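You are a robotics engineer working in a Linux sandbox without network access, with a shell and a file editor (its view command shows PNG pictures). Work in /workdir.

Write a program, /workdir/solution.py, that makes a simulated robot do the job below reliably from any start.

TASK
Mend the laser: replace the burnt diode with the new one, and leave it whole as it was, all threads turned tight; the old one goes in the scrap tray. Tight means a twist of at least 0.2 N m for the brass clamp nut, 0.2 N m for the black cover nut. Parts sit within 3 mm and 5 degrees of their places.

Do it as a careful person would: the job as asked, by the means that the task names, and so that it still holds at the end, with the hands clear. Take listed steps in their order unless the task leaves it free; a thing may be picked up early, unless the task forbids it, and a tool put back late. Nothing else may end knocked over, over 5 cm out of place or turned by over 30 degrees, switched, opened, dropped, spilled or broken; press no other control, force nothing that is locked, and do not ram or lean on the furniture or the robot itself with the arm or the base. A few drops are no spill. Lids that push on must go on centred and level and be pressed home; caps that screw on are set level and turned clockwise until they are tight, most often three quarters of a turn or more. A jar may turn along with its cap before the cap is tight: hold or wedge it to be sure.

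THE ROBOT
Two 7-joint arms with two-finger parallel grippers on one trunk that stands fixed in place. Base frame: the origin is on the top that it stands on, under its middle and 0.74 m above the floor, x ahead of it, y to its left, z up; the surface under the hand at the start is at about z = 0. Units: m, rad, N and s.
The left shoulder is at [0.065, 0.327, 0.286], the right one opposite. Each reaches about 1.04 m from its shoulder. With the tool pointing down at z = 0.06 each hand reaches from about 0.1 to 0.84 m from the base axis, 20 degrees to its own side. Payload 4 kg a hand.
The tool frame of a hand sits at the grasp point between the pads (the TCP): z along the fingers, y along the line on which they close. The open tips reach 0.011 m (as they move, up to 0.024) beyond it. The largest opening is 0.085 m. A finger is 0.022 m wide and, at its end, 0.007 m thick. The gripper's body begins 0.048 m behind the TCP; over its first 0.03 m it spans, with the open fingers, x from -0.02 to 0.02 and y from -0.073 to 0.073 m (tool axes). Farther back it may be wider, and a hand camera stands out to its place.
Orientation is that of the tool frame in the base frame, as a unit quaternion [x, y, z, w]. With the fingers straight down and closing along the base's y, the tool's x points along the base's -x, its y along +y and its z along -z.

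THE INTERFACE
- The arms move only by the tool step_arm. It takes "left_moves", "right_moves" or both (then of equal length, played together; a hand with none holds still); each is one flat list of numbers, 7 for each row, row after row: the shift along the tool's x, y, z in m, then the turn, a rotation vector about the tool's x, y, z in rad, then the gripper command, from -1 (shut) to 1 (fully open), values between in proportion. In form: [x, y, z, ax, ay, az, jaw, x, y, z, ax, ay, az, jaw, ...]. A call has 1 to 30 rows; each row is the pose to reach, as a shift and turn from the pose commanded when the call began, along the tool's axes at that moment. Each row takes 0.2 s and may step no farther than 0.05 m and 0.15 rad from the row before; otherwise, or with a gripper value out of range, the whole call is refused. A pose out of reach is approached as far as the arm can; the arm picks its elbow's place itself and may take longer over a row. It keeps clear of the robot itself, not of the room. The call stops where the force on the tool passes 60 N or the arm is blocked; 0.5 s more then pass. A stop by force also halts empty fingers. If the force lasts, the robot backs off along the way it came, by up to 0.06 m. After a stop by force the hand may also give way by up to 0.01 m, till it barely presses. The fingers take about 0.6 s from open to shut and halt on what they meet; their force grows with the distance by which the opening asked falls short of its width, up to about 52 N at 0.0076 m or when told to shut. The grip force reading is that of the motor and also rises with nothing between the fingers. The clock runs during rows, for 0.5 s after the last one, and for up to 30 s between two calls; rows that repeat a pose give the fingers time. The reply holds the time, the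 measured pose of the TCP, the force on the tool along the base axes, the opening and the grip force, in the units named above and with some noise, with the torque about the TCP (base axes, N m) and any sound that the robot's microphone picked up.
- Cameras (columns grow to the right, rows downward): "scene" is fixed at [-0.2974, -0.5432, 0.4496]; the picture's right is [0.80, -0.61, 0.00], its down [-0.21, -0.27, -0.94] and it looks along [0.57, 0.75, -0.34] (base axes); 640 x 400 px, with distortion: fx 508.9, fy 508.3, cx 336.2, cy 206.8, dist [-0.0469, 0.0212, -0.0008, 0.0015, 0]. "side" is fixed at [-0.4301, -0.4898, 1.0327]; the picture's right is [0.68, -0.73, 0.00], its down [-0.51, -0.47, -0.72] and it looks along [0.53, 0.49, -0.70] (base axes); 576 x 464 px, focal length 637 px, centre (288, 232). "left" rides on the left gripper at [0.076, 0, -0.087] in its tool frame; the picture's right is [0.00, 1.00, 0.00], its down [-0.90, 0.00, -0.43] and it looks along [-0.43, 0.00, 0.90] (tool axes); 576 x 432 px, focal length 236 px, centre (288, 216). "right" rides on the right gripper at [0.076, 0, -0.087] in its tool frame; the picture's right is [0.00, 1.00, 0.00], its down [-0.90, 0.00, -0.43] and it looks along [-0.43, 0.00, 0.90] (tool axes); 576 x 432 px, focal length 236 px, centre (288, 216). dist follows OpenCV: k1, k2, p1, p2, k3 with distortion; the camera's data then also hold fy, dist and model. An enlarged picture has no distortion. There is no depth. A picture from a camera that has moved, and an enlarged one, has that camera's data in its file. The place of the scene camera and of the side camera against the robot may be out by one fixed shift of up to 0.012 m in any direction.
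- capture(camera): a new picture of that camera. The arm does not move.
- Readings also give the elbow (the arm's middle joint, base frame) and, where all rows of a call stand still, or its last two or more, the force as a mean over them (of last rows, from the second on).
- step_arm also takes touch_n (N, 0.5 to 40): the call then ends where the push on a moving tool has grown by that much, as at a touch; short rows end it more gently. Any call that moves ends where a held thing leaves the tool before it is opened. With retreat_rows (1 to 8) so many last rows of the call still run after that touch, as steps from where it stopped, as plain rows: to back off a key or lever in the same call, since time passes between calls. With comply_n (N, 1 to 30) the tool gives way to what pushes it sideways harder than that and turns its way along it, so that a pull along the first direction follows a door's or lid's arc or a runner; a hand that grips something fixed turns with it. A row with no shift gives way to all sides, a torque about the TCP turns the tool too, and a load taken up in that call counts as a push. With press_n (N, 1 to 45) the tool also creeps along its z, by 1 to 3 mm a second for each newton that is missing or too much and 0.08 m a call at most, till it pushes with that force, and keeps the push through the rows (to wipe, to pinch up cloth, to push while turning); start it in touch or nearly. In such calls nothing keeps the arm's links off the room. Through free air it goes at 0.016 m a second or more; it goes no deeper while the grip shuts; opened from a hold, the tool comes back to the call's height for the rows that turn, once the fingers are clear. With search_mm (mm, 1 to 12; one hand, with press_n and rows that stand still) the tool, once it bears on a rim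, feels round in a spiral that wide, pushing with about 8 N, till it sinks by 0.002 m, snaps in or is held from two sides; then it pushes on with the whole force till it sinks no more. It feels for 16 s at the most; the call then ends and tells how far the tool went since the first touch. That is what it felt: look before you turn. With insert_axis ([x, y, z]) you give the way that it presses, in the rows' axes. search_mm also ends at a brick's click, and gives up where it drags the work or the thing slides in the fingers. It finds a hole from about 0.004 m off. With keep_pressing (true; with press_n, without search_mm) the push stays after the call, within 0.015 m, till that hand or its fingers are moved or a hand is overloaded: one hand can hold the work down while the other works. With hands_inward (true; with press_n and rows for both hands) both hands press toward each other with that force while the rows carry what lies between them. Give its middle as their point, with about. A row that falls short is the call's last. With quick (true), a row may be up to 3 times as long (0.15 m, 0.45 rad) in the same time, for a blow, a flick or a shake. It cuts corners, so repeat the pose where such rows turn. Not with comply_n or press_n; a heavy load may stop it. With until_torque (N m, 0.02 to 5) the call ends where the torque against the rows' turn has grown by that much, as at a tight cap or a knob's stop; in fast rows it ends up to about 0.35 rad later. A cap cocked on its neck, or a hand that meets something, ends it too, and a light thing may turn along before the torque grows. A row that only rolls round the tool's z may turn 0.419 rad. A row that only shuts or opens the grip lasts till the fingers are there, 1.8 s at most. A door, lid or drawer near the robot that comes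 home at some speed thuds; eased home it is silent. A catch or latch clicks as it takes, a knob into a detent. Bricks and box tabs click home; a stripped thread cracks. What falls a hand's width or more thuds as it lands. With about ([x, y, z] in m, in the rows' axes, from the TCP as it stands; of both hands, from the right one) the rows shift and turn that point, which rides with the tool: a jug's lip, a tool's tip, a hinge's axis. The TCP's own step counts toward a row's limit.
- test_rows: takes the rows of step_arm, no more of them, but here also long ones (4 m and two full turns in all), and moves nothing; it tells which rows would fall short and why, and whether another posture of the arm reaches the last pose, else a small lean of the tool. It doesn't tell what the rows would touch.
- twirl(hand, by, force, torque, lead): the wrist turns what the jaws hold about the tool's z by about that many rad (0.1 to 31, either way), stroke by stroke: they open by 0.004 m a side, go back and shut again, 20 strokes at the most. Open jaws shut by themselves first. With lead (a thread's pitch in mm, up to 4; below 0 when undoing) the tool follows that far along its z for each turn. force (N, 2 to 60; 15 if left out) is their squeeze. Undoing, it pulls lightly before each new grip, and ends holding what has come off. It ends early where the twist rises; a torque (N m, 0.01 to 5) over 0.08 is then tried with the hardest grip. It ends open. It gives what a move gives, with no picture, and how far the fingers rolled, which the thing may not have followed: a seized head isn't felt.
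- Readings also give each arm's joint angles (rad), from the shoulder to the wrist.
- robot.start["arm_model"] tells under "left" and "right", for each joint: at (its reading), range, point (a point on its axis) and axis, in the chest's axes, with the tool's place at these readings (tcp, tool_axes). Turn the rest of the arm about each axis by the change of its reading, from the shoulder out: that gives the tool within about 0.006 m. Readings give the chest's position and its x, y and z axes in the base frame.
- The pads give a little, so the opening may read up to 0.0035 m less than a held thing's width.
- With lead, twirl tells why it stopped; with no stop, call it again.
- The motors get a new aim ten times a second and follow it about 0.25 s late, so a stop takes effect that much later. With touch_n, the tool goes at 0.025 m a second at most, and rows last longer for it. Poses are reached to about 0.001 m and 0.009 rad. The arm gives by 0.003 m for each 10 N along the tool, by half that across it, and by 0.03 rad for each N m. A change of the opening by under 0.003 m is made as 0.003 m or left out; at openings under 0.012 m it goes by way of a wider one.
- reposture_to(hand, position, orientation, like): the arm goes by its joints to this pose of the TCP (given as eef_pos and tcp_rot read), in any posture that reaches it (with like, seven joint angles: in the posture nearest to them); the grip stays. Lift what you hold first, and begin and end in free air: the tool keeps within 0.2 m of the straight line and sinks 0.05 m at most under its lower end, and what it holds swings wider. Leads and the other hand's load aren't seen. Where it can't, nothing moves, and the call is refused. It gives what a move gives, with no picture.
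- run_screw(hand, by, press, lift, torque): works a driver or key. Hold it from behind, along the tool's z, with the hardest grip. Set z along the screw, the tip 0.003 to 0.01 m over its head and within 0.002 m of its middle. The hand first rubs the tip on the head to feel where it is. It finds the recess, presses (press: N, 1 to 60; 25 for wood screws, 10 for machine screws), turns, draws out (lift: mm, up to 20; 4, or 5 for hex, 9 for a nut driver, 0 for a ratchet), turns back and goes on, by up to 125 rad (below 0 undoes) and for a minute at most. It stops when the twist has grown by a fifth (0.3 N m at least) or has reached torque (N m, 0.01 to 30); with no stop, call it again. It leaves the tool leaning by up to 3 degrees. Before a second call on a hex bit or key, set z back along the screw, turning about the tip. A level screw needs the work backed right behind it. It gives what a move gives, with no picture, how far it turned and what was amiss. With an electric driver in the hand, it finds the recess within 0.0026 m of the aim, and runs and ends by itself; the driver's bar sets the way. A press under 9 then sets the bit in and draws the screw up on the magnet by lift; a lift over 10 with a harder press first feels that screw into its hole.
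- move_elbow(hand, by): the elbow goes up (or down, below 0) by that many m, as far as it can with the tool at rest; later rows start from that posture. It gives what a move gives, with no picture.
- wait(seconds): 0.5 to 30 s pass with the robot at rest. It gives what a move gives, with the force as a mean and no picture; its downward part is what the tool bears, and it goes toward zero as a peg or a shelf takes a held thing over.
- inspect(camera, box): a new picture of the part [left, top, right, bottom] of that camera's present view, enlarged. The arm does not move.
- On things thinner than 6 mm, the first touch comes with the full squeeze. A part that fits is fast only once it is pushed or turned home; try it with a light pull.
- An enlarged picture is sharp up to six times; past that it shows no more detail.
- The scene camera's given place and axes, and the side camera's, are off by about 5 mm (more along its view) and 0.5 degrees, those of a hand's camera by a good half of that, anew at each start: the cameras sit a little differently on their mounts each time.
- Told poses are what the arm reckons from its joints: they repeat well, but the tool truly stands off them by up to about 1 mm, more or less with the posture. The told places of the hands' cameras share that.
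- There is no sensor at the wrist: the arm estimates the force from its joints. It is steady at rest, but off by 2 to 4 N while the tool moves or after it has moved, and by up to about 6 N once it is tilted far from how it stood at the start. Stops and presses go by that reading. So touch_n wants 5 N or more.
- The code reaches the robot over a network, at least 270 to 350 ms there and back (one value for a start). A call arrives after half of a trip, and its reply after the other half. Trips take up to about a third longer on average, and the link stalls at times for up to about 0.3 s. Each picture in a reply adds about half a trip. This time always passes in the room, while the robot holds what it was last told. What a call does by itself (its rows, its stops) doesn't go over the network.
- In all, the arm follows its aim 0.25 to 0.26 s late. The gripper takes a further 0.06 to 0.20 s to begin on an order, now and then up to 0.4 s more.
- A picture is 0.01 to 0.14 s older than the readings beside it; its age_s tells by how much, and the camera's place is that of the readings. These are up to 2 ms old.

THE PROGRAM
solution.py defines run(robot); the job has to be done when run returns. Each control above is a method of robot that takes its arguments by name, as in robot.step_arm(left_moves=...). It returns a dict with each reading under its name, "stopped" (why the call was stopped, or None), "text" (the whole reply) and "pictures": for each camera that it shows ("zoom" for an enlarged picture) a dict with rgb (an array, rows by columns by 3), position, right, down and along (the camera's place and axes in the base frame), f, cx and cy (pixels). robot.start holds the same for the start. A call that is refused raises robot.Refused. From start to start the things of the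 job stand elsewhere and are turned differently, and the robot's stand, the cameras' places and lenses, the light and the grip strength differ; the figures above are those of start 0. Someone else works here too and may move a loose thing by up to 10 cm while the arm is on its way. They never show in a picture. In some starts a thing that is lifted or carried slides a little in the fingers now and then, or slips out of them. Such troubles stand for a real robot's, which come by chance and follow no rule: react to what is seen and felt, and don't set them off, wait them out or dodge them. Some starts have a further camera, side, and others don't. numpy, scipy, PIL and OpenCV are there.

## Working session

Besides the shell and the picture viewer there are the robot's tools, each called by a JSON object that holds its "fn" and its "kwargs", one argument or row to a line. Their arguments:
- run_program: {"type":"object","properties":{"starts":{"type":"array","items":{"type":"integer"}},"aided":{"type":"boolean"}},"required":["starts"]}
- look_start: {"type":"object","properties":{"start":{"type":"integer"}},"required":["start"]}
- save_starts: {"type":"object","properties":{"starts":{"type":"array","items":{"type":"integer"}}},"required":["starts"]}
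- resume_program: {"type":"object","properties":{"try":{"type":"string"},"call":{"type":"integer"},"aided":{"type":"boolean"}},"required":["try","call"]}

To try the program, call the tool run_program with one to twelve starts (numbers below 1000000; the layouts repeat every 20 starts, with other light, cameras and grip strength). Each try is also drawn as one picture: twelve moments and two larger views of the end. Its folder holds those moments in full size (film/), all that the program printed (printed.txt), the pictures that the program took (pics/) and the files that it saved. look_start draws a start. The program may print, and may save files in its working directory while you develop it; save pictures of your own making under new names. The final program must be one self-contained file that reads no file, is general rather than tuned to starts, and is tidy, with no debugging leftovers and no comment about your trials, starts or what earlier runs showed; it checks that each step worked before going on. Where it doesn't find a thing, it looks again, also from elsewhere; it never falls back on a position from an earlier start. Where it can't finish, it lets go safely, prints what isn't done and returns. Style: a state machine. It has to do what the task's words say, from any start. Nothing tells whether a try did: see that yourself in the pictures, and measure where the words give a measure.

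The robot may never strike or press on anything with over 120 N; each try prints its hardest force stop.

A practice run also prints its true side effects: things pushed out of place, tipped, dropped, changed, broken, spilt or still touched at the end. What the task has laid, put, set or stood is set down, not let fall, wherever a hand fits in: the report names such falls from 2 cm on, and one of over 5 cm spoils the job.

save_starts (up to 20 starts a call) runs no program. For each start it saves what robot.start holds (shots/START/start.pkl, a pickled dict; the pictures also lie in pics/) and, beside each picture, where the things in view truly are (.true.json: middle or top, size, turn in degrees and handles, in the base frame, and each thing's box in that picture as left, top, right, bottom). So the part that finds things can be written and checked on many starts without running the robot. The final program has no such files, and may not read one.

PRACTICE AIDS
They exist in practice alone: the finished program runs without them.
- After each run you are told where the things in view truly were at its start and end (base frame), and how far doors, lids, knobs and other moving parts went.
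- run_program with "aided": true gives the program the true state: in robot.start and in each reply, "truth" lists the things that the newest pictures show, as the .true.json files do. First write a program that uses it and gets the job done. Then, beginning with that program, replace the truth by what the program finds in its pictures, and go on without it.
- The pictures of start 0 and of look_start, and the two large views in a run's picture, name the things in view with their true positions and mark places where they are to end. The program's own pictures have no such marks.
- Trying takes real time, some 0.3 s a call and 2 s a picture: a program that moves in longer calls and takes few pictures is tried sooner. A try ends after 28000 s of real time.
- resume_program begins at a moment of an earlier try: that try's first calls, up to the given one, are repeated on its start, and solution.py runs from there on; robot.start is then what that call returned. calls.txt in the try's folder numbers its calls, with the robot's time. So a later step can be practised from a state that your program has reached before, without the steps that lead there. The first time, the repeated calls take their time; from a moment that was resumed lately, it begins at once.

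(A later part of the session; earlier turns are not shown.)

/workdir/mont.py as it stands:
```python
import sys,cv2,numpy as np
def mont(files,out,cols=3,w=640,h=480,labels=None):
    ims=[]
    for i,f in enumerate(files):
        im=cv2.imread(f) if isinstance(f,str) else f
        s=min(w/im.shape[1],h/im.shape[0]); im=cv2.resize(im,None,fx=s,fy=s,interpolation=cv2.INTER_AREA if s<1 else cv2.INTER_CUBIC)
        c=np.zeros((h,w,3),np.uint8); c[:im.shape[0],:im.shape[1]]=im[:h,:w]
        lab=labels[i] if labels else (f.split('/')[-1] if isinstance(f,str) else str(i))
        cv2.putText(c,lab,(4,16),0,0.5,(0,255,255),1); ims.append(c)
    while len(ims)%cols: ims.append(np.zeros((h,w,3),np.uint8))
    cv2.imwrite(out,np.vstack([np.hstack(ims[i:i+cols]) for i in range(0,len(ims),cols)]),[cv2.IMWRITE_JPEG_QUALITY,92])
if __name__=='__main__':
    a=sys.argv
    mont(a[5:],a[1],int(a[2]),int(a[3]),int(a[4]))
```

```bash
cd /workdir && cat src/f_job.py
```

```text
# --------------------------------------------------------------------- job

State = Enum("State", "CLEAR CALIBRATE SURVEY NEXT FIND GRASP LOOSEN LIFT PARK SCRAP FIT TIGHTEN CHECK DONE")
Goal = Enum("Goal", {"OFF": "take off", "SCRAP": "scrap", "ON": "put on"})

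STEPS = ([(Goal.OFF, key) for key in ("near_nut", "far_nut", "cover", "shield", "brass_nut", "bar")]
         + [(Goal.SCRAP, "burnt")]
         + [(Goal.ON, key) for key in ("diode", "bar", "brass_nut", "shield", "cover", "far_nut", "near_nut")])
LOOKOUTS = [downward(x, y, 0.36, yaw * DEG) for x, y, yaw in (
    (0.22, 0.1, -10), (0.44, -0.27, -30), (0.27, -0.1, -170), (0.34, 0.12, -170), (0.2, 0.14, -90),
    (0.4, 0.25, -20), (0.5, -0.2, -170), (0.4, -0.42, -100))]
CLEARANCE = 0.135               # what is carried passes over the laser at this height
LEAD = 0.001 / (2 * np.pi)      # rise of a nut for each rad
THREAD = 38.0                   # turn of a nut from its seat to the end of its thread
TIGHT = 0.32                    # N m
TRIES = 7                       # for each step


class Job:
    def __init__(self, robot):
        self.robot = robot
        self.arm = Arm(robot, "right")
        self.bench = Bench()
        self.parts = make_parts()
        self.laser = None
        self.todo = list(STEPS)
        self.goal = self.part = None
        self.held = None        # pose of the part in the tool frame, while it is in the hand
        self.view = None        # the picture in which the part was last found
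        self.troubles = 0

    # ---- getting about

    def route(self, target):
        """Poses that lead to above a target, clear of the laser, the mast and the leaflet."""
        below = 0.025 if self.held is None else max(self.held[2, 3] + self.part.rest, 0.025)
        height = CLEARANCE + below
        start = at_height(self.arm.aim, max(self.arm.aim[2, 3], height))
        end = at_height(target, max(target[2, 3], height))
        (x0, y0, z0), (x1, y1, z1) = start[:3, 3], end[:3, 3]
        way = [start]
        if abs(y1 - y0) > 0.15 or gap(start, end)[1] > 0.5 and min(x0, x1) < 0.14:
            lane = max(min(x0, x1), 0.29 if min(y0, y1) < -0.15 else 0.22)
            if not 0.14 < x0 < lane + 0.05:
                way.append(shifted(start, x=lane - x0))
            if not 0.14 < x1 < lane + 0.05:
                way.append(shifted(end, x=lane - x1, z=max(z0 - z1, 0) * (z0 > 0.3)))
        return way + [end]

    def travel(self, target):
        self.arm.must_go(*self.route(target))
        self.check_grip()

    def check_grip(self):
        if self.held is not None and abs(self.arm.opening - self.part.width) > 0.003:
            raise Trouble(f"the {self.part.name} is not in the fingers")

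    def home(self, part):
        return self.laser @ pose(part.seat)

    # ---- seeing

    def look_at(self, part, frame, margin):
        return self.arm.look(carry(frame, (0, 0, part.face[:, 2].min() * (not part.rest))),
                             max(part.size[:2]) + margin)

    def is_it(self, part, view, frame):
        """Tells apart things of one shape."""
        if part.rest:
            return is_burnt(view, frame) == (part is self.parts["burnt"])
        twins = [other for other in self.parts.values()
                 if other is not part and other.name == part.name and other.place is not None]
        return all(gap(other.place, frame)[0] > 0.015 for other in twins)

    def see(self, part, guess, radius, span=np.pi, heights=(None,)):
        """Look for a part near a guess from where the hand is, and note its pose."""
        view = self.look_at(part, guess, radius + 0.008)
        frame = recognise(part, view, guess, radius, span, heights)
        if frame is None or not self.is_it(part, view, frame):
            return False
        if part.period and part.place is not None:
            turns = round((yaw_of(part.place) - yaw_of(frame)) / part.period)
            frame = frame @ level(0, 0, 0, turns * part.period)
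        part.place, self.view = frame, view
        return True

    def scan(self, part, view, heights=(0.0,)):
        """Try the likeliest places for a part in a wide picture."""
        length = max(part.size[:2])
        cell = np.clip(length / 12, 0.0015, 0.003)
        yaws = headings(part, 2.5 * cell / length)
        radius = min(view.camera[2, 3], 0.33)
        guesses = [guess for height in heights for guess in
                   search(part, view, np.array([*view.camera[:2, 3], height + part.rest]), radius, yaws, cell, 4)]
        guesses = sorted((guess for guess in guesses if guess[0] > 0.5), key=lambda guess: -guess[0])
        return any(self.see(part, guess, 0.012, 0.35) for _, guess in guesses[:4])

    def hunt(self, part, heights=(0.0,)):
        """Look for a part around its last place, then from every lookout."""
        spots = list(LOOKOUTS)
        if part.place is not None:
            spots.sort(key=lambda spot: gap(spot, part.place)[0])
            x, y = part.place[:2, 3]
            spots = [downward(x, y, 0.2 + part.size[2], yaw * DEG) for yaw in (-100, -10, -190)] + spots
        for spot in spots:
            if self.arm.can_go(*self.route(spot)):
                self.travel(spot)
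                if self.scan(part, self.arm.look(), heights):
                    return
        raise Trouble(f"the {part.name} is nowhere to be seen")

    def measure_held(self):
        self.check_grip()
        view = self.look_at(self.part, self.arm.tool @ self.held, 0.008)
        held = pose_in_hand(self.part, view, self.held)
        if held is not None:
            self.held = held
        self.part.place = view.tool @ self.held

    # ---- states

    def clear(self):
        """Put the left arm out of the way."""
        left = Arm(self.robot, "left")
        left.go(at_height(left.aim, 0.38), downward(0.35, 0.56, 0.38))
        self.arm.must_go(at_height(self.arm.aim, 0.36))
        return State.CALIBRATE

    def calibrate(self):
        """Find the laser, and with it the error in the mounting of the hand camera."""
        cover = self.parts["cover"]
        self.hunt(cover, (cover.seat[2],))
        start = level(*cover.place[:2, 3], cover.seat[2], wrap(yaw_of(cover.place), np.pi))
        views = []
        for x, y, z, yaw in ((0.035, 0.07, 0.23, -10), (0.03, -0.08, 0.21, -10), (0, -0.03, 0.2, -90), (-0.01, 0, 0.21, -170)):
            spot = downward(start[0, 3] + x, start[1, 3] + y, z, yaw * DEG)
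            if self.arm.go(spot) and self.arm.go(spot):
                views.append(self.look_at(cover, start, 0.0))
        if len(views) < 3:
            raise Trouble("the laser cannot be seen from all sides")
        frame, share, mount = align(cover.edges, views, start, (0.01, 0.01, 0, 0, 0, 0.1),
                                    (0.008, 0.005, 0.003, 0.0018, 0.001, 0.0006), [0.004] * 3 + [0.008] * 3)
        if share < 0.55:
            raise Trouble("the pictures of the laser do not agree")
        self.arm.mount = self.arm.mount @ mount
        self.laser = at_height(frame, 0.0)
        for part in self.parts.values():
            if part.seat and part is not self.parts["diode"]:
                part.place = self.home(part)
        return State.SURVEY

    def survey(self):
        """Map the bare bench top, and find the tray and the new diode."""
        wanted = [self.parts["tray"], self.parts["diode"]]
        for number, spot in enumerate(LOOKOUTS):
            self.travel(spot)
            view = self.arm.look()
            if number < 2:
                self.bench.add(view)
            wanted = [part for part in wanted if not self.scan(part, view)]
            if number and not wanted:
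                return State.NEXT
        raise Trouble(f"the {wanted[0].name} is nowhere to be seen")

    def next(self):
        if not self.todo:
            return State.DONE
        self.goal, key = self.todo[0]
        self.part, self.troubles = self.parts[key], 0
        return State.FIND

    def find(self):
        part = self.part
        x, y = part.place[:2, 3]
        yaw = yaw_of(part.place @ part.grip) if part.period else -90 * DEG
        for spot in (downward(x, y, 0, yaw), downward(x, y, 0.2, -100 * DEG), downward(x + 0.06, y + 0.05, 0.25, -170 * DEG)):
            if self.arm.can_go(*self.route(spot)):
                self.travel(at_height(spot, max(spot[2, 3], part.place[2, 3] + part.grip[2, 3] + 0.06)))
                break
        if not self.see(part, part.place, 0.02, 0.6):
            self.hunt(part, (0.0, part.seat[2] - part.rest))
        return State.GRASP

    def grips(self):
        """Ways to take the part, the best first, as tool poses in its frame."""
        part = self.part
        if not part.period:
            return [level(0, 0, 0, turn * DEG - yaw_of(part.place)) @ part.grip for turn in (0, -45, 45, -90, 80, 180)]
        if not part.rest:
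            return [part.grip, part.grip @ level(0, 0, 0, np.pi)]
        if gap(part.place, self.home(part))[0] < 0.012:
            return [part.grip]
        points = np.vstack([clutter_around(part, self.view), self.obstacles()])
        rated = []
        for back, lean, along, up in itertools.product((0, 1), (25, 10, 0, 40, -12), (0, 0.007, -0.007, 0.014, -0.014), (0, 0.002)):
            grip = downward(0, along, up, (180 * back - 90) * DEG, lean * DEG) @ pose((0.0045 * lean / 25, 0, -0.0185 - lean * 1e-4))
            cost = crowding(part.place @ grip, part.opening, points) + 8 * (back or lean != 25 or along != 0 or up != 0)
            rated.append((cost + 600 * abs(along) + 2000 * up + abs(lean - 15) / 20, grip))
        return [grip for _, grip in sorted(rated, key=lambda pair: pair[0])]

    def obstacles(self):
        """Points on the studs and on the tall parts."""
        points = [columns(carry(self.laser, corners((-0.003, 0.003), (-0.071, -0.065, 0.065, 0.071), (0,))), 0.115),
                  columns(carry(self.laser, corners(np.linspace(-0.04, 0.03, 8), np.linspace(-0.05, 0.04, 8), (0,))), 0.06)]
        for key in ("cover", "shield"):
            x, y, z = self.parts[key].size
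            points.append(columns(carry(self.parts[key].place, rectangle(2 * x, 2 * y, 0, step=0.01)[:, :3]), z))
        return np.vstack(points)

    def standing(self):
        """The part's pose, with the height and the tilt that what it lies on allows."""
        part = self.part
        frame = part.place
        if part.rest:
            pitch = np.arcsin(frame[2, 1])
            pitch *= abs(pitch) > 0.08
            frame = level(*frame[:3, 3], np.arctan2(-frame[0, 1], frame[1, 1])) @ pose(turn=(pitch, 0, 0))
            supports = (part.rest * np.cos(pitch) + part.size[1] * abs(np.sin(pitch)), part.seat[2])
        else:
            frame = level(*frame[:3, 3], yaw_of(frame)) if tilt_of(frame) < 0.06 else frame
            supports = (0.0, part.seat[2])
        height = min(supports, key=lambda z: abs(z - frame[2, 3]))
        return at_height(frame, height) if abs(height - frame[2, 3]) < 0.0035 else frame

    def grasp(self):
        part, arm = self.part, self.arm
        part.place = self.standing()
        for grip in self.grips():
            target = part.place @ grip
            if arm.can_go(*self.route(target), target):
                break
        else:
            raise Trouble(f"the {part.name} is out of reach")
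        arm.set_opening(part.opening)
        before = part.place
        self.travel(shifted(target, z=0.03))
        arm.must_go(shifted(target, z=0.03), stride=0.02)
        if not self.see(part, before, 0.008, 0.25):
            raise Trouble(f"the {part.name} is no longer there")
        part.place = self.standing()
        if not part.period:
            part.place = part.place @ level(0, 0, 0, yaw_of(before) - yaw_of(part.place))
        if gap(before, part.place)[0] > 0.006:
            return State.GRASP
        target = part.place @ grip
        arm.settle(shifted(target, z=0.02), within=0.0007)
        if not arm.go(target, stride=0.003, touch_n=10) and arm.tool[2, 3] > target[2, 3] + 0.005:
            raise Trouble(f"the fingers met something beside the {part.name}")
        arm.settle(at_height(target, arm.aim[2, 3]) if arm.stopped else target, within=0.0006)
        self.close(inverse(arm.tool) @ part.place)
        on_thread = not part.period and np.linalg.norm((part.place - self.home(part))[:2, 3]) < 0.004
        if not on_thread:
            return State.LIFT
        if self.goal is Goal.OFF and not self.troubles:
            part.seat = (*carry(inverse(self.laser), part.place[:3, 3])[:2], part.seat[2])
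        return State.LOOSEN

    def close(self, held):
        self.arm.set_opening(0.0)
        self.held = held
        self.held[1, 3] = 0.0
        self.check_grip()

    def release(self):
        self.part.place = self.arm.tool @ self.held
        self.arm.set_opening(self.part.opening)
        self.held = None

    def regrip_nut(self, axis, angle):
        """Let go of the nut, roll to that angle from the pose `axis`, and take it again."""
        arm, held = self.arm, self.held
        self.release()
        arm.play([at_height(arm.aim, axis[2, 3])])
        arm.roll(angle)
        arm.settle(level(*axis[:3, 3], yaw_of(arm.aim)) @ downward(0, 0, 0), within=0.0006)
        self.close(held)

    def comes_off(self):
        """Pull lightly on the nut; whether it follows."""
        arm = self.arm
        start, height = arm.aim, arm.tool[2, 3]
        arm.play([at_height(start, height + 0.0035)] * 2)
        self.check_grip()
        return arm.tool[2, 3] > height + 0.0023

    def loosen(self):
        arm = self.arm
        axis = arm.aim
        first, last = arm.roll_range(axis)
        stroke, turned = first, 0.0
        while turned < 1.8 * THREAD:
            turned -= arm.roll(stroke, -stroke * LEAD)
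            self.check_grip()
            if self.comes_off():
                return State.LIFT
            self.regrip_nut(shifted(axis, z=min(turned, THREAD) * LEAD), last - first)
            stroke = first - last
        raise Trouble(f"the {self.part.name} does not come off")

    def lift(self):
        arm = self.arm
        rise = self.part.lift + 0.008
        if not arm.go(shifted(arm.aim, z=rise), stride=0.004, touch_n=25):
            self.check_grip()
            raise Trouble(f"the {self.part.name} is stuck")
        self.check_grip()
        return {Goal.OFF: State.PARK, Goal.SCRAP: State.SCRAP, Goal.ON: State.FIT}[self.goal]

    def set_down(self, place):
        """Stand the held part at a pose under the hand. False if something is in the way."""
        arm = self.arm
        hover = 0.015 + 0.3 * max(self.part.size[:2])
        arm.must_go(shifted(place, z=hover) @ inverse(self.held), stride=0.015)
        self.measure_held()
        target = place @ inverse(self.held)
        arm.must_go(shifted(target, z=hover))
        if not arm.go(shifted(target, z=0.004), stride=0.004, touch_n=10):
            self.check_grip()
        if abs(arm.sink(target, 0.006)) > 0.005:
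            return False
        self.check_grip()
        self.release()
        arm.must_go(shifted(arm.aim, z=0.035), stride=0.01)
        return True

    def park(self):
        part = self.part
        yaw = 0.0 if part.rest or part.size[2] > 0.05 else wrap(-90 * DEG - yaw_of(inverse(self.held)))
        others = [other for other in self.parts.values() if other is not part and other.place is not None]
        for _ in range(4):
            place = self.bench.spot(part, yaw, others, [self.parts["tray"], self.parts["diode"]])
            target = place @ inverse(self.held)
            if self.arm.can_go(*self.route(target), target):
                self.travel(target)
                if self.set_down(place):
                    return State.CHECK if self.goal is Goal.OFF else State.FIND
            self.bench.block(place, 0.02)
        raise Trouble(f"there is no room for the {part.name}")

    def tray_pose(self):
        """A pose for the burnt diode in the tray that the arm can reach."""
        tray = self.parts["tray"].place
        away = tray[:2, 3] - SHOULDER
        heading = np.arctan2(away[1], away[0])
        x, y = tray[:2, 3] + 0.008 * away / np.linalg.norm(away)
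        obstacles = self.obstacles()
        for pitch, turn in itertools.product((0, 15, -20), (0, -25, 25, -50, 50, -75, 75, -110, 110, 180)):
            z = 0.004 + DIODE_RADIUS + 0.025 * np.sin(abs(pitch) * DEG)
            place = level(x, y, z, heading + (90 + turn) * DEG) @ pose(turn=(pitch * DEG, 0, 0))
            target = place @ inverse(self.held)
            if not crowding(target, self.part.opening, obstacles) and self.arm.can_go(*self.route(target), target):
                return place
        raise Trouble("the scrap tray is out of reach")

    def scrap(self):
        tray = self.parts["tray"]
        for _ in range(4):
            before, place = tray.place, self.tray_pose()
            self.travel(place @ inverse(self.held))
            if not self.see(tray, before, 0.02, 0.4):
                self.hunt(tray)
            elif gap(before, tray.place)[0] < 0.008:
                if self.set_down(place):
                    return State.CHECK
        raise Trouble("the burnt diode cannot be laid in the tray")

    def fits_saddles(self):
        """Whether the fingers, as they hold the diode, go between the prongs of its saddles."""
        tool = inverse(self.held)
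        lean = np.arctan2(tool[1, 2], -tool[2, 2])
        _, y, z = carry(tool, (-0.011, 0, 0.024))
        return (tool[1, 0] > 0 and 0.25 < lean < 0.55 and z < -0.002
                and y + z * np.tan(lean) > -0.0098 and y - z / np.tan(lean) < 0.0098)

    def fit(self):
        part, arm = self.part, self.arm
        home = self.home(part)
        if not part.period:
            home = level(*home[:3, 3], wrap(-100 * DEG - yaw_of(inverse(self.held)))) @ pose((0, 0, THREAD * LEAD))
        if part.rest and not self.fits_saddles():
            return State.PARK
        self.travel(home @ inverse(self.held))
        if part.size[2] > 0.05:
            self.measure_held()
            arm.must_go(at_height(home @ inverse(self.held), arm.aim[2, 3]))
        hover = 0.009 if not part.period else part.lift + 0.004
        if not arm.go(shifted(home, z=hover) @ inverse(self.held), stride=0.005, touch_n=10):
            raise Trouble(f"something is in the way of the {part.name}")
        for x, y in ((0, 0), (0, 0), (0, 1), (0, -1), (1, 0), (-1, 0), (1.3, 1.3), (-1.3, -1.3), (1.3, -1.3), (-1.3, 1.3)):
            self.measure_held()
            if part.rest and not self.fits_saddles():
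                return State.PARK
            target = shifted(home, x * 0.0009, y * 0.0009) @ inverse(self.held)
            arm.settle(shifted(target, z=hover), self.held[:3, 3])
            height = arm.sink(target, 0.004)
            self.check_grip()
            if height < 0.0016:
                if not part.period:
                    return State.TIGHTEN
                self.release()
                arm.must_go(shifted(arm.aim, z=0.035), stride=0.01)
                return State.CHECK
            arm.must_go(shifted(target, z=hover), stride=0.005)
        raise Trouble(f"the {part.name} does not go home")

    def turn_tight(self):
        """Turn the nut on in small steps; whether the twist reaches the mark."""
        twists = []
        for _ in range(18):
            self.arm.roll(0.04)
            twists.append(self.arm.twist)
            if len(twists) >= 4 and np.mean(twists[-4:]) > TIGHT:
                return True
        return False

    def tighten(self):
        arm = self.arm
        axis = arm.aim
        first, last = arm.roll_range(axis)
        last -= 0.75
        stroke, turned, engaged = last, 0.0, False
        while turned < 1.8 * THREAD:
            if not engaged:
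                arm.play([shifted(arm.aim, z=-0.002)])
            rate = 0.4 if turned + stroke < THREAD - 4 else 0.2
            angle = arm.roll(stroke, -stroke * LEAD, rate, until_torque=0.35)
            self.check_grip()
            if arm.stopped and self.turn_tight():
                if turned + angle < 0.7 * THREAD:
                    raise Trouble(f"the {self.part.name} binds on its thread")
                self.release()
                arm.must_go(shifted(arm.aim, z=0.035), stride=0.01)
                return State.CHECK
            turned += angle
            if not engaged:
                engaged = not self.comes_off()
                if not engaged and turned > 15:
                    raise Trouble(f"the {self.part.name} does not take its thread")
            self.regrip_nut(shifted(axis, z=-min(turned, THREAD) * LEAD * engaged), first - last)
            stroke = last - first
        raise Trouble(f"the {self.part.name} does not come tight")

    def check(self):
        """See that the part is where this step should have left it."""
        part = self.part
        if not self.see(part, part.place, 0.012, 0.3):
            raise Trouble(f"the {part.name} is not where it was put")
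        if self.goal is Goal.ON:
            off = inverse(self.home(part)) @ part.place
            if np.linalg.norm(off[:3, 3]) > 0.003 or tilt_of(off) > 5 * DEG:
                raise Trouble(f"the {part.name} does not sit right")
        self.todo.pop(0)
        return State.NEXT

    # ---- the machine

    def recover(self, state):
        """Where to go on after a trouble."""
        arm = self.arm
        if self.held is not None and abs(arm.opening - self.part.width) < 0.003:
            if state in (State.FIT, State.SCRAP):
                return State.PARK
            self.release()
        elif self.held is not None:
            self.part.place = level(*(arm.tool @ self.held)[:2, 3], self.part.place[2, 3], yaw_of(arm.tool @ self.held))
            self.held = None
        arm.go(at_height(arm.aim, max(arm.aim[2, 3], CLEARANCE + 0.03)), stride=0.01)
        return State.FIND if self.part else state

    def run(self):
        state = State.CLEAR
        while state is not State.DONE and self.troubles < TRIES:
            try:
                state = getattr(self, state.name.lower())()
            except (Trouble, self.robot.Refused) as trouble:
                print(f"{state.name.lower()}: {trouble}")
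                self.troubles += 1
                state = self.recover(state)
        self.arm.go(at_height(self.arm.aim, 0.3))
        for goal, key in self.todo:
            print(f"not done: {goal.value} the {self.parts[key].name}")
        if not self.todo:
            print("the laser is mended")


def run(robot):
    Job(robot).run()
```

```bash
cd /workdir && ls runs | tail -20 && ls runs/021_start0 && cat v/sv.py v/vz.py v/t6.py && tail -60 runs/021_start0/log.txt | cut -c1-220
```

```text
015_start0
016_start0
017_start0
018_start0
019_start16
019_start3
019_start6
020_start0
020_start1
020_start10
020_start11
020_start2
020_start3
020_start4
020_start5
020_start6
020_start7
020_start8
020_start9
021_start0
calls.txt
film
film.png
log.txt
pics
printed.txt
solution.py
views
# sv.py run n n n ... : montage of saved views with model overlay
exec(open('/workdir/v/vz.py').read())
def lv(run,n):
    d=pickle.load(open(f'/workdir/runs/{run}/views/{n:03d}.pkl','rb')); p=d['pic']; p['rgb']=cv2.imdecode(d['jpg'],1)
    return View(p,d['opening'],d['mount']),d
if __name__=='__main__' and sys.argv[0].endswith('sv.py'):
    ims=[];labs=[];P=make_parts(); run=None
    for a in sys.argv[1:]:
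        if 'start' in a: run=a; continue
        v,d=lv(run,int(a)); E=[]
        if d['part'] and os.environ.get('OV'):
            p=P[d['part'][0]]; T=v.tool@d['held'] if d['held'] is not None else d['places'][d['part'][0]]
            E=[placed(p.edges,T,v)]
        ims.append(draw(v,E,mask=False)); labs.append(f"{run[-3:]} #{a} {d['state']}")
    c=min(len(ims),4 if len(ims)>6 or len(ims)==4 else 3); w=int(os.environ.get('W',440))
    mont(ims,'/workdir/v/a.jpg',c,w,w*3//4,labs)
import sys,pickle,json,glob,os
for f in sorted(glob.glob('/workdir/src/[a-y]_*.py')): exec(compile(open(f).read(),f,'exec'))
sys.path.insert(0,'/workdir')
from mont import mont
np.set_printoptions(precision=4,suppress=True,linewidth=160)
def tool_of(p,q):
    T=np.eye(4); T[:3,:3]=Rotation.from_quat(q).as_matrix(); T[:3,3]=p; return T
def draw(view,edges_list,mask=True):
    im=cv2.cvtColor(view.rgb.astype(np.uint8),cv2.COLOR_RGB2BGR).copy()
    if mask:
        cs,_=cv2.findContours(view.clear,cv2.RETR_LIST,cv2.CHAIN_APPROX_SIMPLE); cv2.drawContours(im,cs,-1,(255,0,255),1)
    for e in edges_list:
        for u in view.project(e[:,:3]):
            if np.abs(u).max()<3000: cv2.circle(im,(int(u[0]*16),int(u[1]*16)),18,(0,255,0),-1,cv2.LINE_AA,4)
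    return im
def placed(shape,T,view): return moved(T,shape(carry(inverse(T),view.camera[:3,3])))
CAM=np.eye(4); CAM[:3]=np.array([[0,-0.90283,-0.43,0.0762],[1,0,0,0],[0,-0.43,0.90283,-0.0867]])
def load(png,w=0.085,mount=np.eye(4)):
    d=json.load(open(png[:-4]+'.json')); d['rgb']=cv2.cvtColor(cv2.imread(png),cv2.COLOR_BGR2RGB)
    C=np.eye(4); C[:3]=np.column_stack([d[k] for k in("right","down","along","position")])
    return View(d,w,mount)
def rect(view,T,half=(0.06,0.06),cell=0.0002,grid=0.01):
    xs=np.arange(half[0],-half[0],-cell); ys=np.arange(half[1],-half[1],-cell)
    P=np.stack(np.broadcast_arrays(xs[:,None],ys[None],0.),-1)
    im=cv2.cvtColor(view.plan(carry(T,P),cell)[0].astype(np.uint8),cv2.COLOR_RGB2BGR)
    for g in np.arange(-0.2,0.2,grid):
        for h in np.arange(-0.2,0.2,grid):
            cv2.circle(im,(round((half[1]-h)/cell),round((half[0]-g)/cell)),3 if abs(g)+abs(h)<1e-6 else 1,(255,0,255),-1)
    return im
def mkview(d,w,mount=np.eye(4)):
    C=np.eye(4); C[:3]=np.column_stack([d[k] for k in("right","down","along","position")])
    return View(d,w,mount)
exec(open('/workdir/v/sv.py').read().split("if __name__")[0])
ims=[];labs=[]
for run in sys.argv[1:]:
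    B=Bench(); P=make_parts(); last=None
    for n in range(1,16):
        if not os.path.exists(f'runs/{run}/views/{n:03d}.pkl'): break
        v,d=lv(run,n)
        if d['state']=='survey' and v.focal<240: B.add(v)
        if d['state'] in('survey','find'): last=d
    for k in P: P[k].place=last['places'][k]
    im=np.zeros(PLAN.shape,np.uint8); im[B.bare]=(160,160,60); im[B.bare&B.taken]=(70,70,30); im[B.taken&~B.bare]=(60,60,60)
    for k,c in (('near_nut',(0,0,0)),('far_nut',(0,0,0)),('cover',(0,0,255)),('shield',(0,128,255)),('brass_nut',(0,255,255)),('bar',(0,255,0)),('burnt',(255,255,255))):
        p=P[k]; T=B.spot(p,-90*DEG*(k=='bar'),[o for o in P.values() if o is not p and o.place is not None],[P['tray'],P['diode']])
        if T is None: print(run,k,'no room'); continue
        p.place=T; im[box_mask(T,*p.size[:2])]=c
    im[box_mask(P['diode'].place,0.008,0.025)]=(255,0,255)
    im=im.transpose(1,0,2)[::-1,::-1][35:]; ims.append(cv2.resize(im,None,fx=2,fy=2,interpolation=0)); labs.append(run)
mont(ims,'v/a.jpg',4,442,372,labs)
[894 1358]   held#83 clamp bar change(-0.8,-0.0,0.4|y-0.1 t3.8) vs nominal(-4.0,-0.2,4.3|y0.2 t8.6) [0.91] w 0.0159
[901 1367]   sink 21.5 lateral [-0.2427 -0.1123] [2.2, 1.6, -0.8]
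[903 1368]   held#84 clamp bar change(-0.1,-0.0,0.1|y0.0 t0.7) vs nominal(-4.1,-0.2,4.4|y0.2 t8.7) [0.87] w 0.0159
[925 1392]   sink 3.2 lateral [-1.2979  0.7947] [-1.5, 2.2, 1.7]
[927 1394]   held#85 clamp bar change(-0.4,0.0,0.2|y-0.1 t2.4) vs nominal(-4.5,-0.2,4.6|y0.1 t11.0) [0.85] w 0.0159
[936 1404]   sink 21.6 lateral [-0.1537  0.4167] [2.5, 1.0, 2.9]
[938 1405]   held#86 clamp bar change(-0.1,0.0,0.1|y0.0 t0.0) vs nominal(-4.6,-0.2,4.8|y0.1 t11.0) [0.79] w 0.0159
[945 1413]   sink 21.6 lateral [-0.2317  0.1677] [1.2, 1.8, 3.4]
[946 1414] PRINT fit: the clamp bar does not go home
[946 1414] PARK clamp bar at (187.3,136.6,94.5|y-0.1 t168.9) w 0.0159
[950 1422]   held#87 clamp bar change(0.3,0.0,-0.2|y-0.1 t0.0) vs nominal(-4.4,-0.2,4.5|y0.0 t10.8) [0.9] w 0.0159
[955 1430]   sink 5.8 lateral [0.0478 0.0388] [0.6, 1.2, 6.9]
[959 1437]   held#88 clamp bar change(0.1,-0.0,-0.1|y-0.1 t0.0) vs nominal(-4.3,-0.2,4.4|y-0.1 t10.9) [0.89] w 0.0159
[964 1444]   sink 5.6 lateral [-0.2703  0.1599] [1.8, 0.4, 5.8]
[968 1450]   held#89 clamp bar change(1.4,0.0,-1.0|y-0.1 t0.0) vs nominal(-3.1,-0.2,3.2|y-0.1 t10.6) [0.64, 0.35, 0.45, 0.24, 0.31, 0.66, 0.39, 0.29] w 0.0159
[972 1456]   sink 4.7 lateral [-0.149   0.2333] [1.2, -1.1, 3.4]
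[974 1459] FIND clamp bar at (430.3,-79.0,60.1|y-89.5 t169.2) w 0.0229
[977 1462]   see#90 clamp bar (430.1,-92.5,-0.5|y-89.9 t0.4)  [0.94] truth [0.431, -0.095, 0.005] -180.0 0
[977 1462] GRASP clamp bar at (430.2,-89.5,160.7|y-89.6 t179.9) w 0.0229
[982 1468]   see#91 clamp bar (430.1,-92.7,-0.9|y-89.6 t0.3)  [0.93] truth [0.431, -0.095, 0.005] -180.0 0
[986 1474] LIFT clamp bar at (430.2,-82.3,26.7|y-89.7 t179.6) w 0.0159
[987 1476] FIT clamp bar at (430.3,-82.6,55.3|y-89.7 t179.6) w 0.0159
[991 1487]   held#92 clamp bar change(-2.3,-0.2,2.3|y0.2 t0.0) vs nominal(-1.9,-0.2,1.7|y0.2 t0.3) [0.73] w 0.0159
[1012 1510]   sink 2.2 lateral [-0.1794  0.166 ] [-1.0, 1.0, -0.5]
[1014 1511]   held#93 clamp bar change(-0.8,-0.1,0.7|y-0.1 t1.9) vs nominal(-2.7,-0.2,2.5|y0.2 t3.2) [0.81] w 0.0159
[1033 1532]   sink 7.6 lateral [-0.8304 -0.0378] [-0.9, 2.0, 0.4]
[1035 1534]   held#94 clamp bar change(-0.5,0.0,0.3|y0.0 t1.8) vs nominal(-3.2,-0.2,2.7|y0.2 t5.8) [0.86] w 0.0159
[1043 1543]   sink 19.5 lateral [-1.1477  0.0448] [-0.8, 0.9, -2.6]
[1045 1544]   held#95 clamp bar change(-0.4,-0.0,0.4|y-0.0 t0.0) vs nominal(-3.5,-0.2,3.1|y0.2 t6.1) [0.89] w 0.0159
[1052 1552]   sink 20.1 lateral [-1.0996  0.1214] [0.6, 1.4, 0.8]
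[1054 1554]   held#96 clamp bar change(-0.1,-0.0,-0.1|y-0.1 t0.0) vs nominal(-3.6,-0.3,3.1|y0.1 t6.3) [0.85] w 0.0159
[1060 1561]   sink 21.1 lateral [-0.0696 -0.1974] [2.7, -0.7, -1.3]
[1062 1562]   held#97 clamp bar change(-0.4,-0.0,0.4|y-0.0 t0.0) vs nominal(-3.9,-0.3,3.5|y0.0 t6.6) [0.91] w 0.0159
[1072 1573]   sink 20.2 lateral [-0.8733 -0.1293] [0.1, 0.6, 0.9]
[1074 1574]   held#98 clamp bar change(0.0,0.1,0.1|y0.2 t0.0) vs nominal(-3.9,-0.2,3.6|y0.2 t6.5) [0.92] w 0.0159
[1080 1581]   sink 21.9 lateral [-0.349   0.1693] [0.7, -1.2, 0.6]
[1082 1582]   held#99 clamp bar change(-0.2,0.0,0.2|y-0.0 t0.0) vs nominal(-4.1,-0.2,3.8|y0.2 t6.7) [0.92] w 0.0159
[1100 1602]   sink 3.5 lateral [-1.3416  0.9366] [-0.4, 0.8, 2.1]
[1102 1604]   held#100 clamp bar change(-0.3,-0.0,0.0|y-0.2 t1.8) vs nominal(-4.4,-0.2,3.9|y0.1 t9.4) [0.95] w 0.0159
[1112 1616]   sink 21.8 lateral [ 0.4562 -0.192 ] [1.0, -0.9, -0.8]
[1114 1617]   held#101 clamp bar change(-0.0,0.0,0.0|y0.0 t0.0) vs nominal(-4.4,-0.2,3.9|y0.1 t9.4) [0.88] w 0.0159
[1125 1629]   sink 20.6 lateral [-1.13    0.1888] [0.7, -0.8, 2.6]
[1126 1630] PRINT fit: the clamp bar does not go home
[1126 1630] PARK clamp bar at (188.7,136.8,95.6|y-0.1 t170.1) w 0.0159
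[1131 1640]   held#102 clamp bar change(-0.2,-0.0,0.7|y0.0 t0.0) vs nominal(-4.5,-0.2,4.7|y0.1 t10.5) [0.89] w 0.0159
[1136 1647]   sink 6.0 lateral [0.399 1.066] [1.6, 2.7, 6.0]
[1137 1647]     test row 5, 6 (row 5: joint 4 at its end (1 is at the shoulder); short by 0.069 m and 0.0 rad; no clear posture reaches the last pose from here; i
[1139 1651] PRINT park: a pose was out of reach
[1141 1654] FIND clamp bar at (568.5,-191.3,156.0|y-88.5 t169.5) w 0.0212
[1143 1656]     stop stopped in row 4 (right hand): the arm was blocked (hand on something  [0.5625, -0.1955, 0.2105] [-0.3, 0.4, -0.7] [-0.05, -0.13, -0.04]
[1143 1656] PRINT find: stopped in row 4 (right hand): the arm was blocked (hand on something outside); the commanded pose is now the measured one
[1144 1658] FIND clamp bar at (562.1,-195.0,210.3|y-86.7 t176.2) w 0.0229
[1146 1659] PRINT find: a pose was out of reach
[1148 1662] PRINT not done: put on the clamp bar
[1148 1662] PRINT not done: put on the brass clamp nut
[1148 1662] PRINT not done: put on the heat shield
[1148 1662] PRINT not done: put on the red cover
[1148 1662] PRINT not done: put on the black cover nut
[1148 1662] PRINT not done: put on the black cover nut
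[1148 1662] PRINT time 1661.6 calls 1148 pics 102 cpu 41
```

View /workdir/start0/pics/000_side.png

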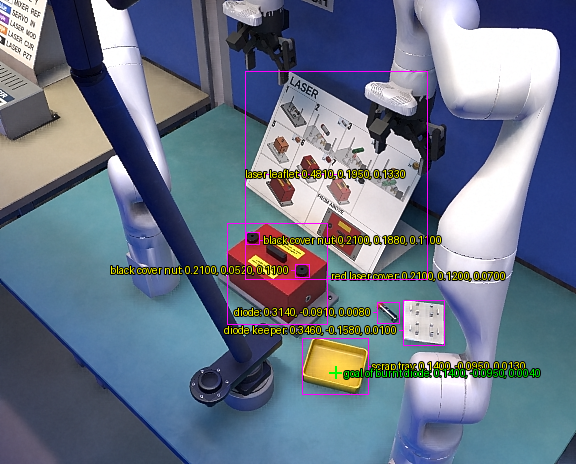

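```bash
cd /workdir && grep -n "held#\|sink\|^\[[0-9 ]*\] [A-Z]" runs/021_start0/log.txt | grep -v "LOOSEN\|NEXT" | cut -c1-150 | sed -n 1,110p
```

```text
1:[0 0] CLEAR  at (374.3,-32.9,340.7|y-0.0 t180.0) w 0.0853
2:[2 5] CALIBRATE  at (374.7,-33.1,360.3|y-0.0 t180.0) w 0.0853
5:[18 29] SURVEY  at (197.5,122.8,210.1|y-170.0 t179.9) w 0.0853
9:[25 53] FIND black cover nut at (439.8,-270.5,359.7|y-30.0 t179.6) w 0.0853
11:[28 59] GRASP black cover nut at (209.5,52.6,190.9|y-90.2 t179.7) w 0.0853
30:[92 196] LIFT black cover nut at (209.4,51.8,141.3|y48.8 t179.6) w 0.0252
31:[93 198] PARK black cover nut at (209.2,51.9,160.7|y48.7 t179.6) w 0.0252
32:[98 207]   held#13 black cover nut change(-0.1,0.2,1.3|y0.0 t0.0) vs nominal(-0.1,0.2,1.4|y0.0 t0.0) [0.92] w 0.0252
33:[104 215]   sink 1.5 lateral [0.1728 0.1198] [0.4, 1.2, 0.5]
34:[106 218] CHECK black cover nut at (364.7,-270.8,62.3|y-89.8 t179.4) w 0.0351
37:[107 218] FIND black cover nut at (364.7,-270.8,62.3|y-89.8 t179.4) w 0.0351
39:[110 225] GRASP black cover nut at (211.4,188.0,190.8|y-90.1 t179.7) w 0.0351
58:[172 365] LIFT black cover nut at (209.6,188.9,141.8|y74.0 t180.0) w 0.0252
59:[173 367] PARK black cover nut at (209.3,188.5,160.7|y74.0 t180.0) w 0.0252
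60:[178 378]   held#17 black cover nut change(-0.1,1.4,1.2|y0.0 t0.6) vs nominal(-0.1,0.9,1.0|y0.2 t0.7) [0.92] w 0.0252
61:[185 387]   sink 0.9 lateral [0.1958 0.1905] [0.8, -1.3, 3.8]
62:[187 390] CHECK black cover nut at (460.3,-166.2,62.5|y-89.9 t179.5) w 0.0351
65:[188 390] FIND red cover at (460.3,-166.2,62.5|y-89.9 t179.5) w 0.0351
67:[191 396] GRASP red cover at (210.3,120.7,190.0|y-90.2 t179.8) w 0.0351
69:[204 412] LIFT red cover at (209.5,119.8,130.4|y-89.8 t179.6) w 0.0139
70:[205 414] PARK red cover at (209.6,120.2,149.1|y-89.8 t179.8) w 0.0139
71:[210 424]   held#21 red cover change(-0.1,-0.3,0.5|y0.3 t0.7) vs nominal(-0.1,-0.0,-0.0|y-0.0 t0.6) [1.0] w 0.0139
72:[217 434]   sink 0.4 lateral [-0.5179  0.1379] [2.1, 0.4, -1.7]
73:[219 437] CHECK red cover at (535.2,-370.2,151.0|y-90.2 t179.5) w 0.0304
76:[220 437] FIND heat shield at (535.2,-370.2,151.0|y-90.2 t179.5) w 0.0304
78:[224 446] GRASP heat shield at (207.2,119.0,165.0|y-89.7 t179.9) w 0.0304
80:[233 458] LIFT heat shield at (209.9,119.6,105.2|y-90.2 t179.8) w 0.02
81:[234 460] PARK heat shield at (209.5,119.6,123.4|y-90.2 t179.8) w 0.02
82:[239 470]   held#25 heat shield change(0.0,0.1,-6.5|y1.3 t1.0) vs nominal(0.0,-0.3,-6.4|y1.4 t1.0) [0.66, 0.71, 0.91] w 0.02
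83:[247 480]   sink -0.4 lateral [ 0.1465 -0.3207] [0.2, 0.2, 0.2]
84:[249 483] CHECK heat shield at (384.7,-405.2,131.9|y-91.5 t179.7) w 0.0319
87:[250 483] FIND brass clamp nut at (384.7,-405.2,131.9|y-91.5 t179.7) w 0.0319
89:[253 490] GRASP brass clamp nut at (197.2,135.6,158.1|y-90.2 t179.7) w 0.0319
108:[326 636] LIFT brass clamp nut at (198.8,136.5,98.3|y61.2 t179.8) w 0.0252
109:[327 638] PARK brass clamp nut at (198.7,136.1,119.2|y61.3 t179.8) w 0.0252
110:[332 649]   held#29 brass clamp nut change(-0.1,0.9,1.0|y-0.0 t0.0) vs nominal(-0.1,0.6,0.4|y-0.1 t0.0) [0.96] w 0.0252
111:[338 657]   sink 1.4 lateral [0.1889 0.0691] [0.9, 0.5, 0.8]
112:[340 660] CHECK brass clamp nut at (475.5,-230.4,65.6|y-90.0 t179.6) w 0.0351
115:[341 660] FIND clamp bar at (475.5,-230.4,65.6|y-90.0 t179.6) w 0.0351
117:[345 667] GRASP clamp bar at (198.7,135.4,160.1|y0.3 t179.7) w 0.0351
119:[355 680] LIFT clamp bar at (188.4,135.9,75.9|y0.2 t179.7) w 0.0159
120:[356 683] PARK clamp bar at (188.4,135.8,105.7|y0.2 t179.7) w 0.0159
121:[361 692]   held#33 clamp bar change(-0.3,-0.1,2.5|y0.2 t1.1) vs nominal(-0.4,-0.1,2.5|y-0.2 t1.3) [0.88] w 0.0159
122:[367 700]   sink 2.4 lateral [-0.0429 -0.0111] [1.2, 0.9, 1.4]
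123:[369 703] CHECK clamp bar at (545.4,-155.3,60.5|y-90.5 t178.9) w 0.0235
126:[370 703] FIND burnt diode at (545.4,-155.3,60.5|y-90.5 t178.9) w 0.0235
128:[373 710] GRASP burnt diode at (227.4,136.1,160.5|y-90.2 t179.8) w 0.0235
130:[382 723] LIFT burnt diode at (228.1,132.0,63.3|y-90.1 t155.0) w 0.0157
131:[383 725] SCRAP burnt diode at (228.3,131.6,83.3|y-90.1 t155.0) w 0.0157
133:[389 735]   held#38 burnt diode change(-0.0,-0.8,-1.3|y-0.0 t10.5) vs nominal(-0.0,-1.3,-1.5|y0.0 t10.4) [0.76] w 0.0157
134:[397 746]   sink -1.5 lateral [-0.3724  0.4858] [1.0, 0.8, 2.7]
135:[399 749] CHECK burnt diode at (145.3,-81.5,67.6|y71.1 t145.0) w 0.0241
138:[400 749] FIND new diode at (145.3,-81.5,67.6|y71.1 t145.0) w 0.0241
140:[404 758] GRASP new diode at (315.6,-92.3,159.9|y-100.6 t179.7) w 0.0241
142:[413 772] LIFT new diode at (313.2,-94.9,29.4|y-99.7 t154.9) w 0.0157
143:[414 774] FIT new diode at (314.0,-95.2,49.3|y-99.7 t154.8) w 0.0157
144:[417 782]   held#42 new diode change(-0.0,-0.7,-3.7|y-0.1 t3.2) vs nominal(-0.0,-0.9,-3.9|y-0.0 t3.2) [1.0] w 0.0157
145:[417 782] PARK new diode at (226.9,130.8,79.6|y-89.9 t155.1) w 0.0157
146:[421 789]   held#43 new diode change(-0.1,0.0,-0.1|y-0.0 t0.0) vs nominal(-0.1,-0.9,-4.0|y-0.1 t3.2) [1.0] w 0.0157
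147:[430 802]   sink -2.4 lateral [0.5693 0.0845] [1.4, 0.4, 1.9]
148:[432 805] FIND new diode at (205.6,372.1,64.3|y-90.1 t158.6) w 0.0241
150:[435 808] GRASP new diode at (205.6,373.5,160.4|y-89.8 t178.6) w 0.0241
152:[444 822] LIFT new diode at (205.7,371.1,26.6|y-90.3 t154.8) w 0.0157
153:[445 824] FIT new diode at (205.0,370.0,43.3|y-90.4 t155.1) w 0.0157
154:[448 832]   held#46 new diode change(-0.1,-0.1,1.2|y0.2 t4.7) vs nominal(-0.1,-0.4,-0.5|y0.4 t4.6) [0.99] w 0.0157
155:[467 853]   sink -0.8 lateral [-0.2738 -0.0151] [-0.2, 0.4, 1.4]
156:[469 856] CHECK new diode at (227.1,133.9,98.3|y-90.5 t159.7) w 0.0241
159:[470 856] FIND clamp bar at (227.1,133.9,98.3|y-90.5 t159.7) w 0.0241
161:[473 863] GRASP clamp bar at (545.4,-167.3,158.4|y-90.6 t179.7) w 0.0241
163:[482 876] LIFT clamp bar at (545.5,-157.7,26.0|y-90.5 t179.8) w 0.0159
164:[483 878] FIT clamp bar at (545.1,-158.1,55.4|y-90.6 t179.8) w 0.0159
165:[487 889]   held#50 clamp bar change(-2.5,-0.2,2.9|y0.3 t1.5) vs nominal(-3.0,-0.2,2.3|y-0.1 t1.7) [0.78] w 0.0159
166:[505 908]   sink 7.6 lateral [-0.723  -0.5023] [-1.3, 0.8, 0.5]
167:[507 910]   held#51 clamp bar change(-0.3,0.0,0.3|y0.1 t2.0) vs nominal(-3.2,-0.1,2.6|y0.0 t3.5) [0.76] w 0.0159
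168:[524 929]   sink 7.6 lateral [-0.8125 -0.1674] [-1.3, 0.6, 2.6]
169:[526 930]   held#52 clamp bar change(-0.3,-0.0,0.2|y0.0 t2.3) vs nominal(-3.6,-0.2,2.8|y0.0 t5.1) [0.76] w 0.0159
170:[543 949]   sink 7.5 lateral [-0.7258 -0.4038] [-1.8, -1.0, 0.3]
171:[545 951]   held#53 clamp bar change(-1.2,0.0,0.8|y0.0 t3.7) vs nominal(-4.7,-0.2,3.8|y0.1 t8.4) [0.85] w 0.0159
172:[553 960]   sink 21.7 lateral [0.0329 0.0713] [1.3, -0.6, 2.9]
173:[555 961]   held#54 clamp bar change(-0.4,-0.0,0.4|y0.1 t1.1) vs nominal(-5.1,-0.2,4.3|y0.2 t8.6) [0.9] w 0.0159
174:[565 972]   sink 22.0 lateral [-0.2185  0.3219] [1.1, 0.1, 1.9]
175:[567 973]   held#55 clamp bar change(0.2,0.0,-0.1|y-0.0 t0.7) vs nominal(-4.9,-0.2,4.1|y0.2 t8.4) [0.92] w 0.0159
176:[576 984]   sink 21.8 lateral [0.6977 0.0931] [1.7, -0.5, 2.9]
177:[578 985]   held#56 clamp bar change(-0.3,-0.0,0.2|y-0.0 t0.6) vs nominal(-5.2,-0.2,4.4|y0.2 t8.7) [0.92] w 0.0159
178:[587 995]   sink 22.4 lateral [ 0.2358 -0.1003] [1.0, -0.2, 0.4]
179:[589 996]   held#57 clamp bar change(0.2,0.0,-0.2|y-0.1 t1.0) vs nominal(-5.0,-0.2,4.2|y0.1 t8.5) [0.88] w 0.0159
180:[596 1004]   sink 20.5 lateral [-1.1047  0.1839] [-0.5, 1.6, 0.8]
181:[598 1005]   held#58 clamp bar change(0.4,-0.0,-0.3|y-0.0 t0.5) vs nominal(-4.7,-0.2,3.8|y0.1 t8.3) [0.86] w 0.0159
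182:[607 1016]   sink 21.7 lateral [0.0638 0.2378] [1.0, 0.4, 1.8]
183:[609 1016]   held#59 clamp bar change(-0.9,-0.0,0.8|y-0.1 t0.0) vs nominal(-5.5,-0.3,4.8|y0.0 t8.9) [0.92] w 0.0159
184:[614 1022]   sink 22.6 lateral [-0.5047  0.1691] [0.8, 0.4, 0.4]
185:[615 1024] PRINT fit: the clamp bar does not go home
186:[615 1024] PARK clamp bar at (189.1,137.0,94.9|y0.0 t170.9) w 0.0159
187:[620 1033]   held#60 clamp bar change(0.3,0.1,-0.3|y-0.0 t0.0) vs nominal(-5.2,-0.2,4.5|y-0.0 t8.9) [0.87] w 0.0159
188:[624 1039]   sink 5.2 lateral [0.2308 0.2782] [0.6, -0.2, 3.2]
190:[630 1051]   held#61 clamp bar change(1.8,0.0,-1.4|y0.1 t0.6) vs nominal(-3.7,-0.2,2.8|y0.1 t7.7) [0.87] w 0.0159
191:[635 1058]   sink 3.4 lateral [0.018  0.0567] [1.4, -0.2, 0.7]
192:[637 1061] FIND clamp bar at (230.6,314.9,60.4|y-90.1 t172.4) w 0.0229
194:[640 1064] GRASP clamp bar at (229.9,305.4,159.8|y-90.2 t179.8) w 0.0229
196:[653 1081] LIFT clamp bar at (229.1,311.8,26.1|y-90.3 t179.8) w 0.0159
197:[654 1083] FIT clamp bar at (229.0,312.0,55.2|y-90.3 t179.7) w 0.0159
198:[657 1091]   held#64 clamp bar change(-2.5,-0.1,1.5|y0.5 t0.9) vs nominal(-2.4,-0.1,1.9|y0.6 t1.1) [0.74] w 0.0159
199:[676 1112]   sink 1.9 lateral [-0.0786  0.0012] [-1.5, 1.4, 2.1]
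200:[678 1114]   held#65 clamp bar change(-0.7,-0.0,0.7|y-0.4 t1.7) vs nominal(-3.1,-0.2,2.6|y0.2 t2.9) [0.76] w 0.0159
201:[701 1139]   sink 2.4 lateral [-0.9771  0.171 ] [1.2, -0.3, 1.7]
202:[703 1141]   held#66 clamp bar change(-0.5,-0.0,0.3|y-0.1 t1.7) vs nominal(-3.6,-0.2,3.0|y0.1 t4.9) [0.77] w 0.0159
203:[722 1162]   sink 7.9 lateral [-0.9144 -0.4696] [-2.1, -1.1, 2.2]
204:[724 1163]   held#67 clamp bar change(-1.1,0.1,0.8|y0.1 t2.7) vs nominal(-4.7,-0.2,3.9|y0.2 t7.9) [0.86] w 0.0159
205:[730 1170]   sink 21.5 lateral [ 0.0134 -0.0792] [0.4, -0.5, 2.3]
206:[732 1171]   held#68 clamp bar change(-0.1,-0.0,0.2|y0.1 t0.0) vs nominal(-4.8,-0.2,4.1|y0.3 t7.9) [0.92] w 0.0159
```

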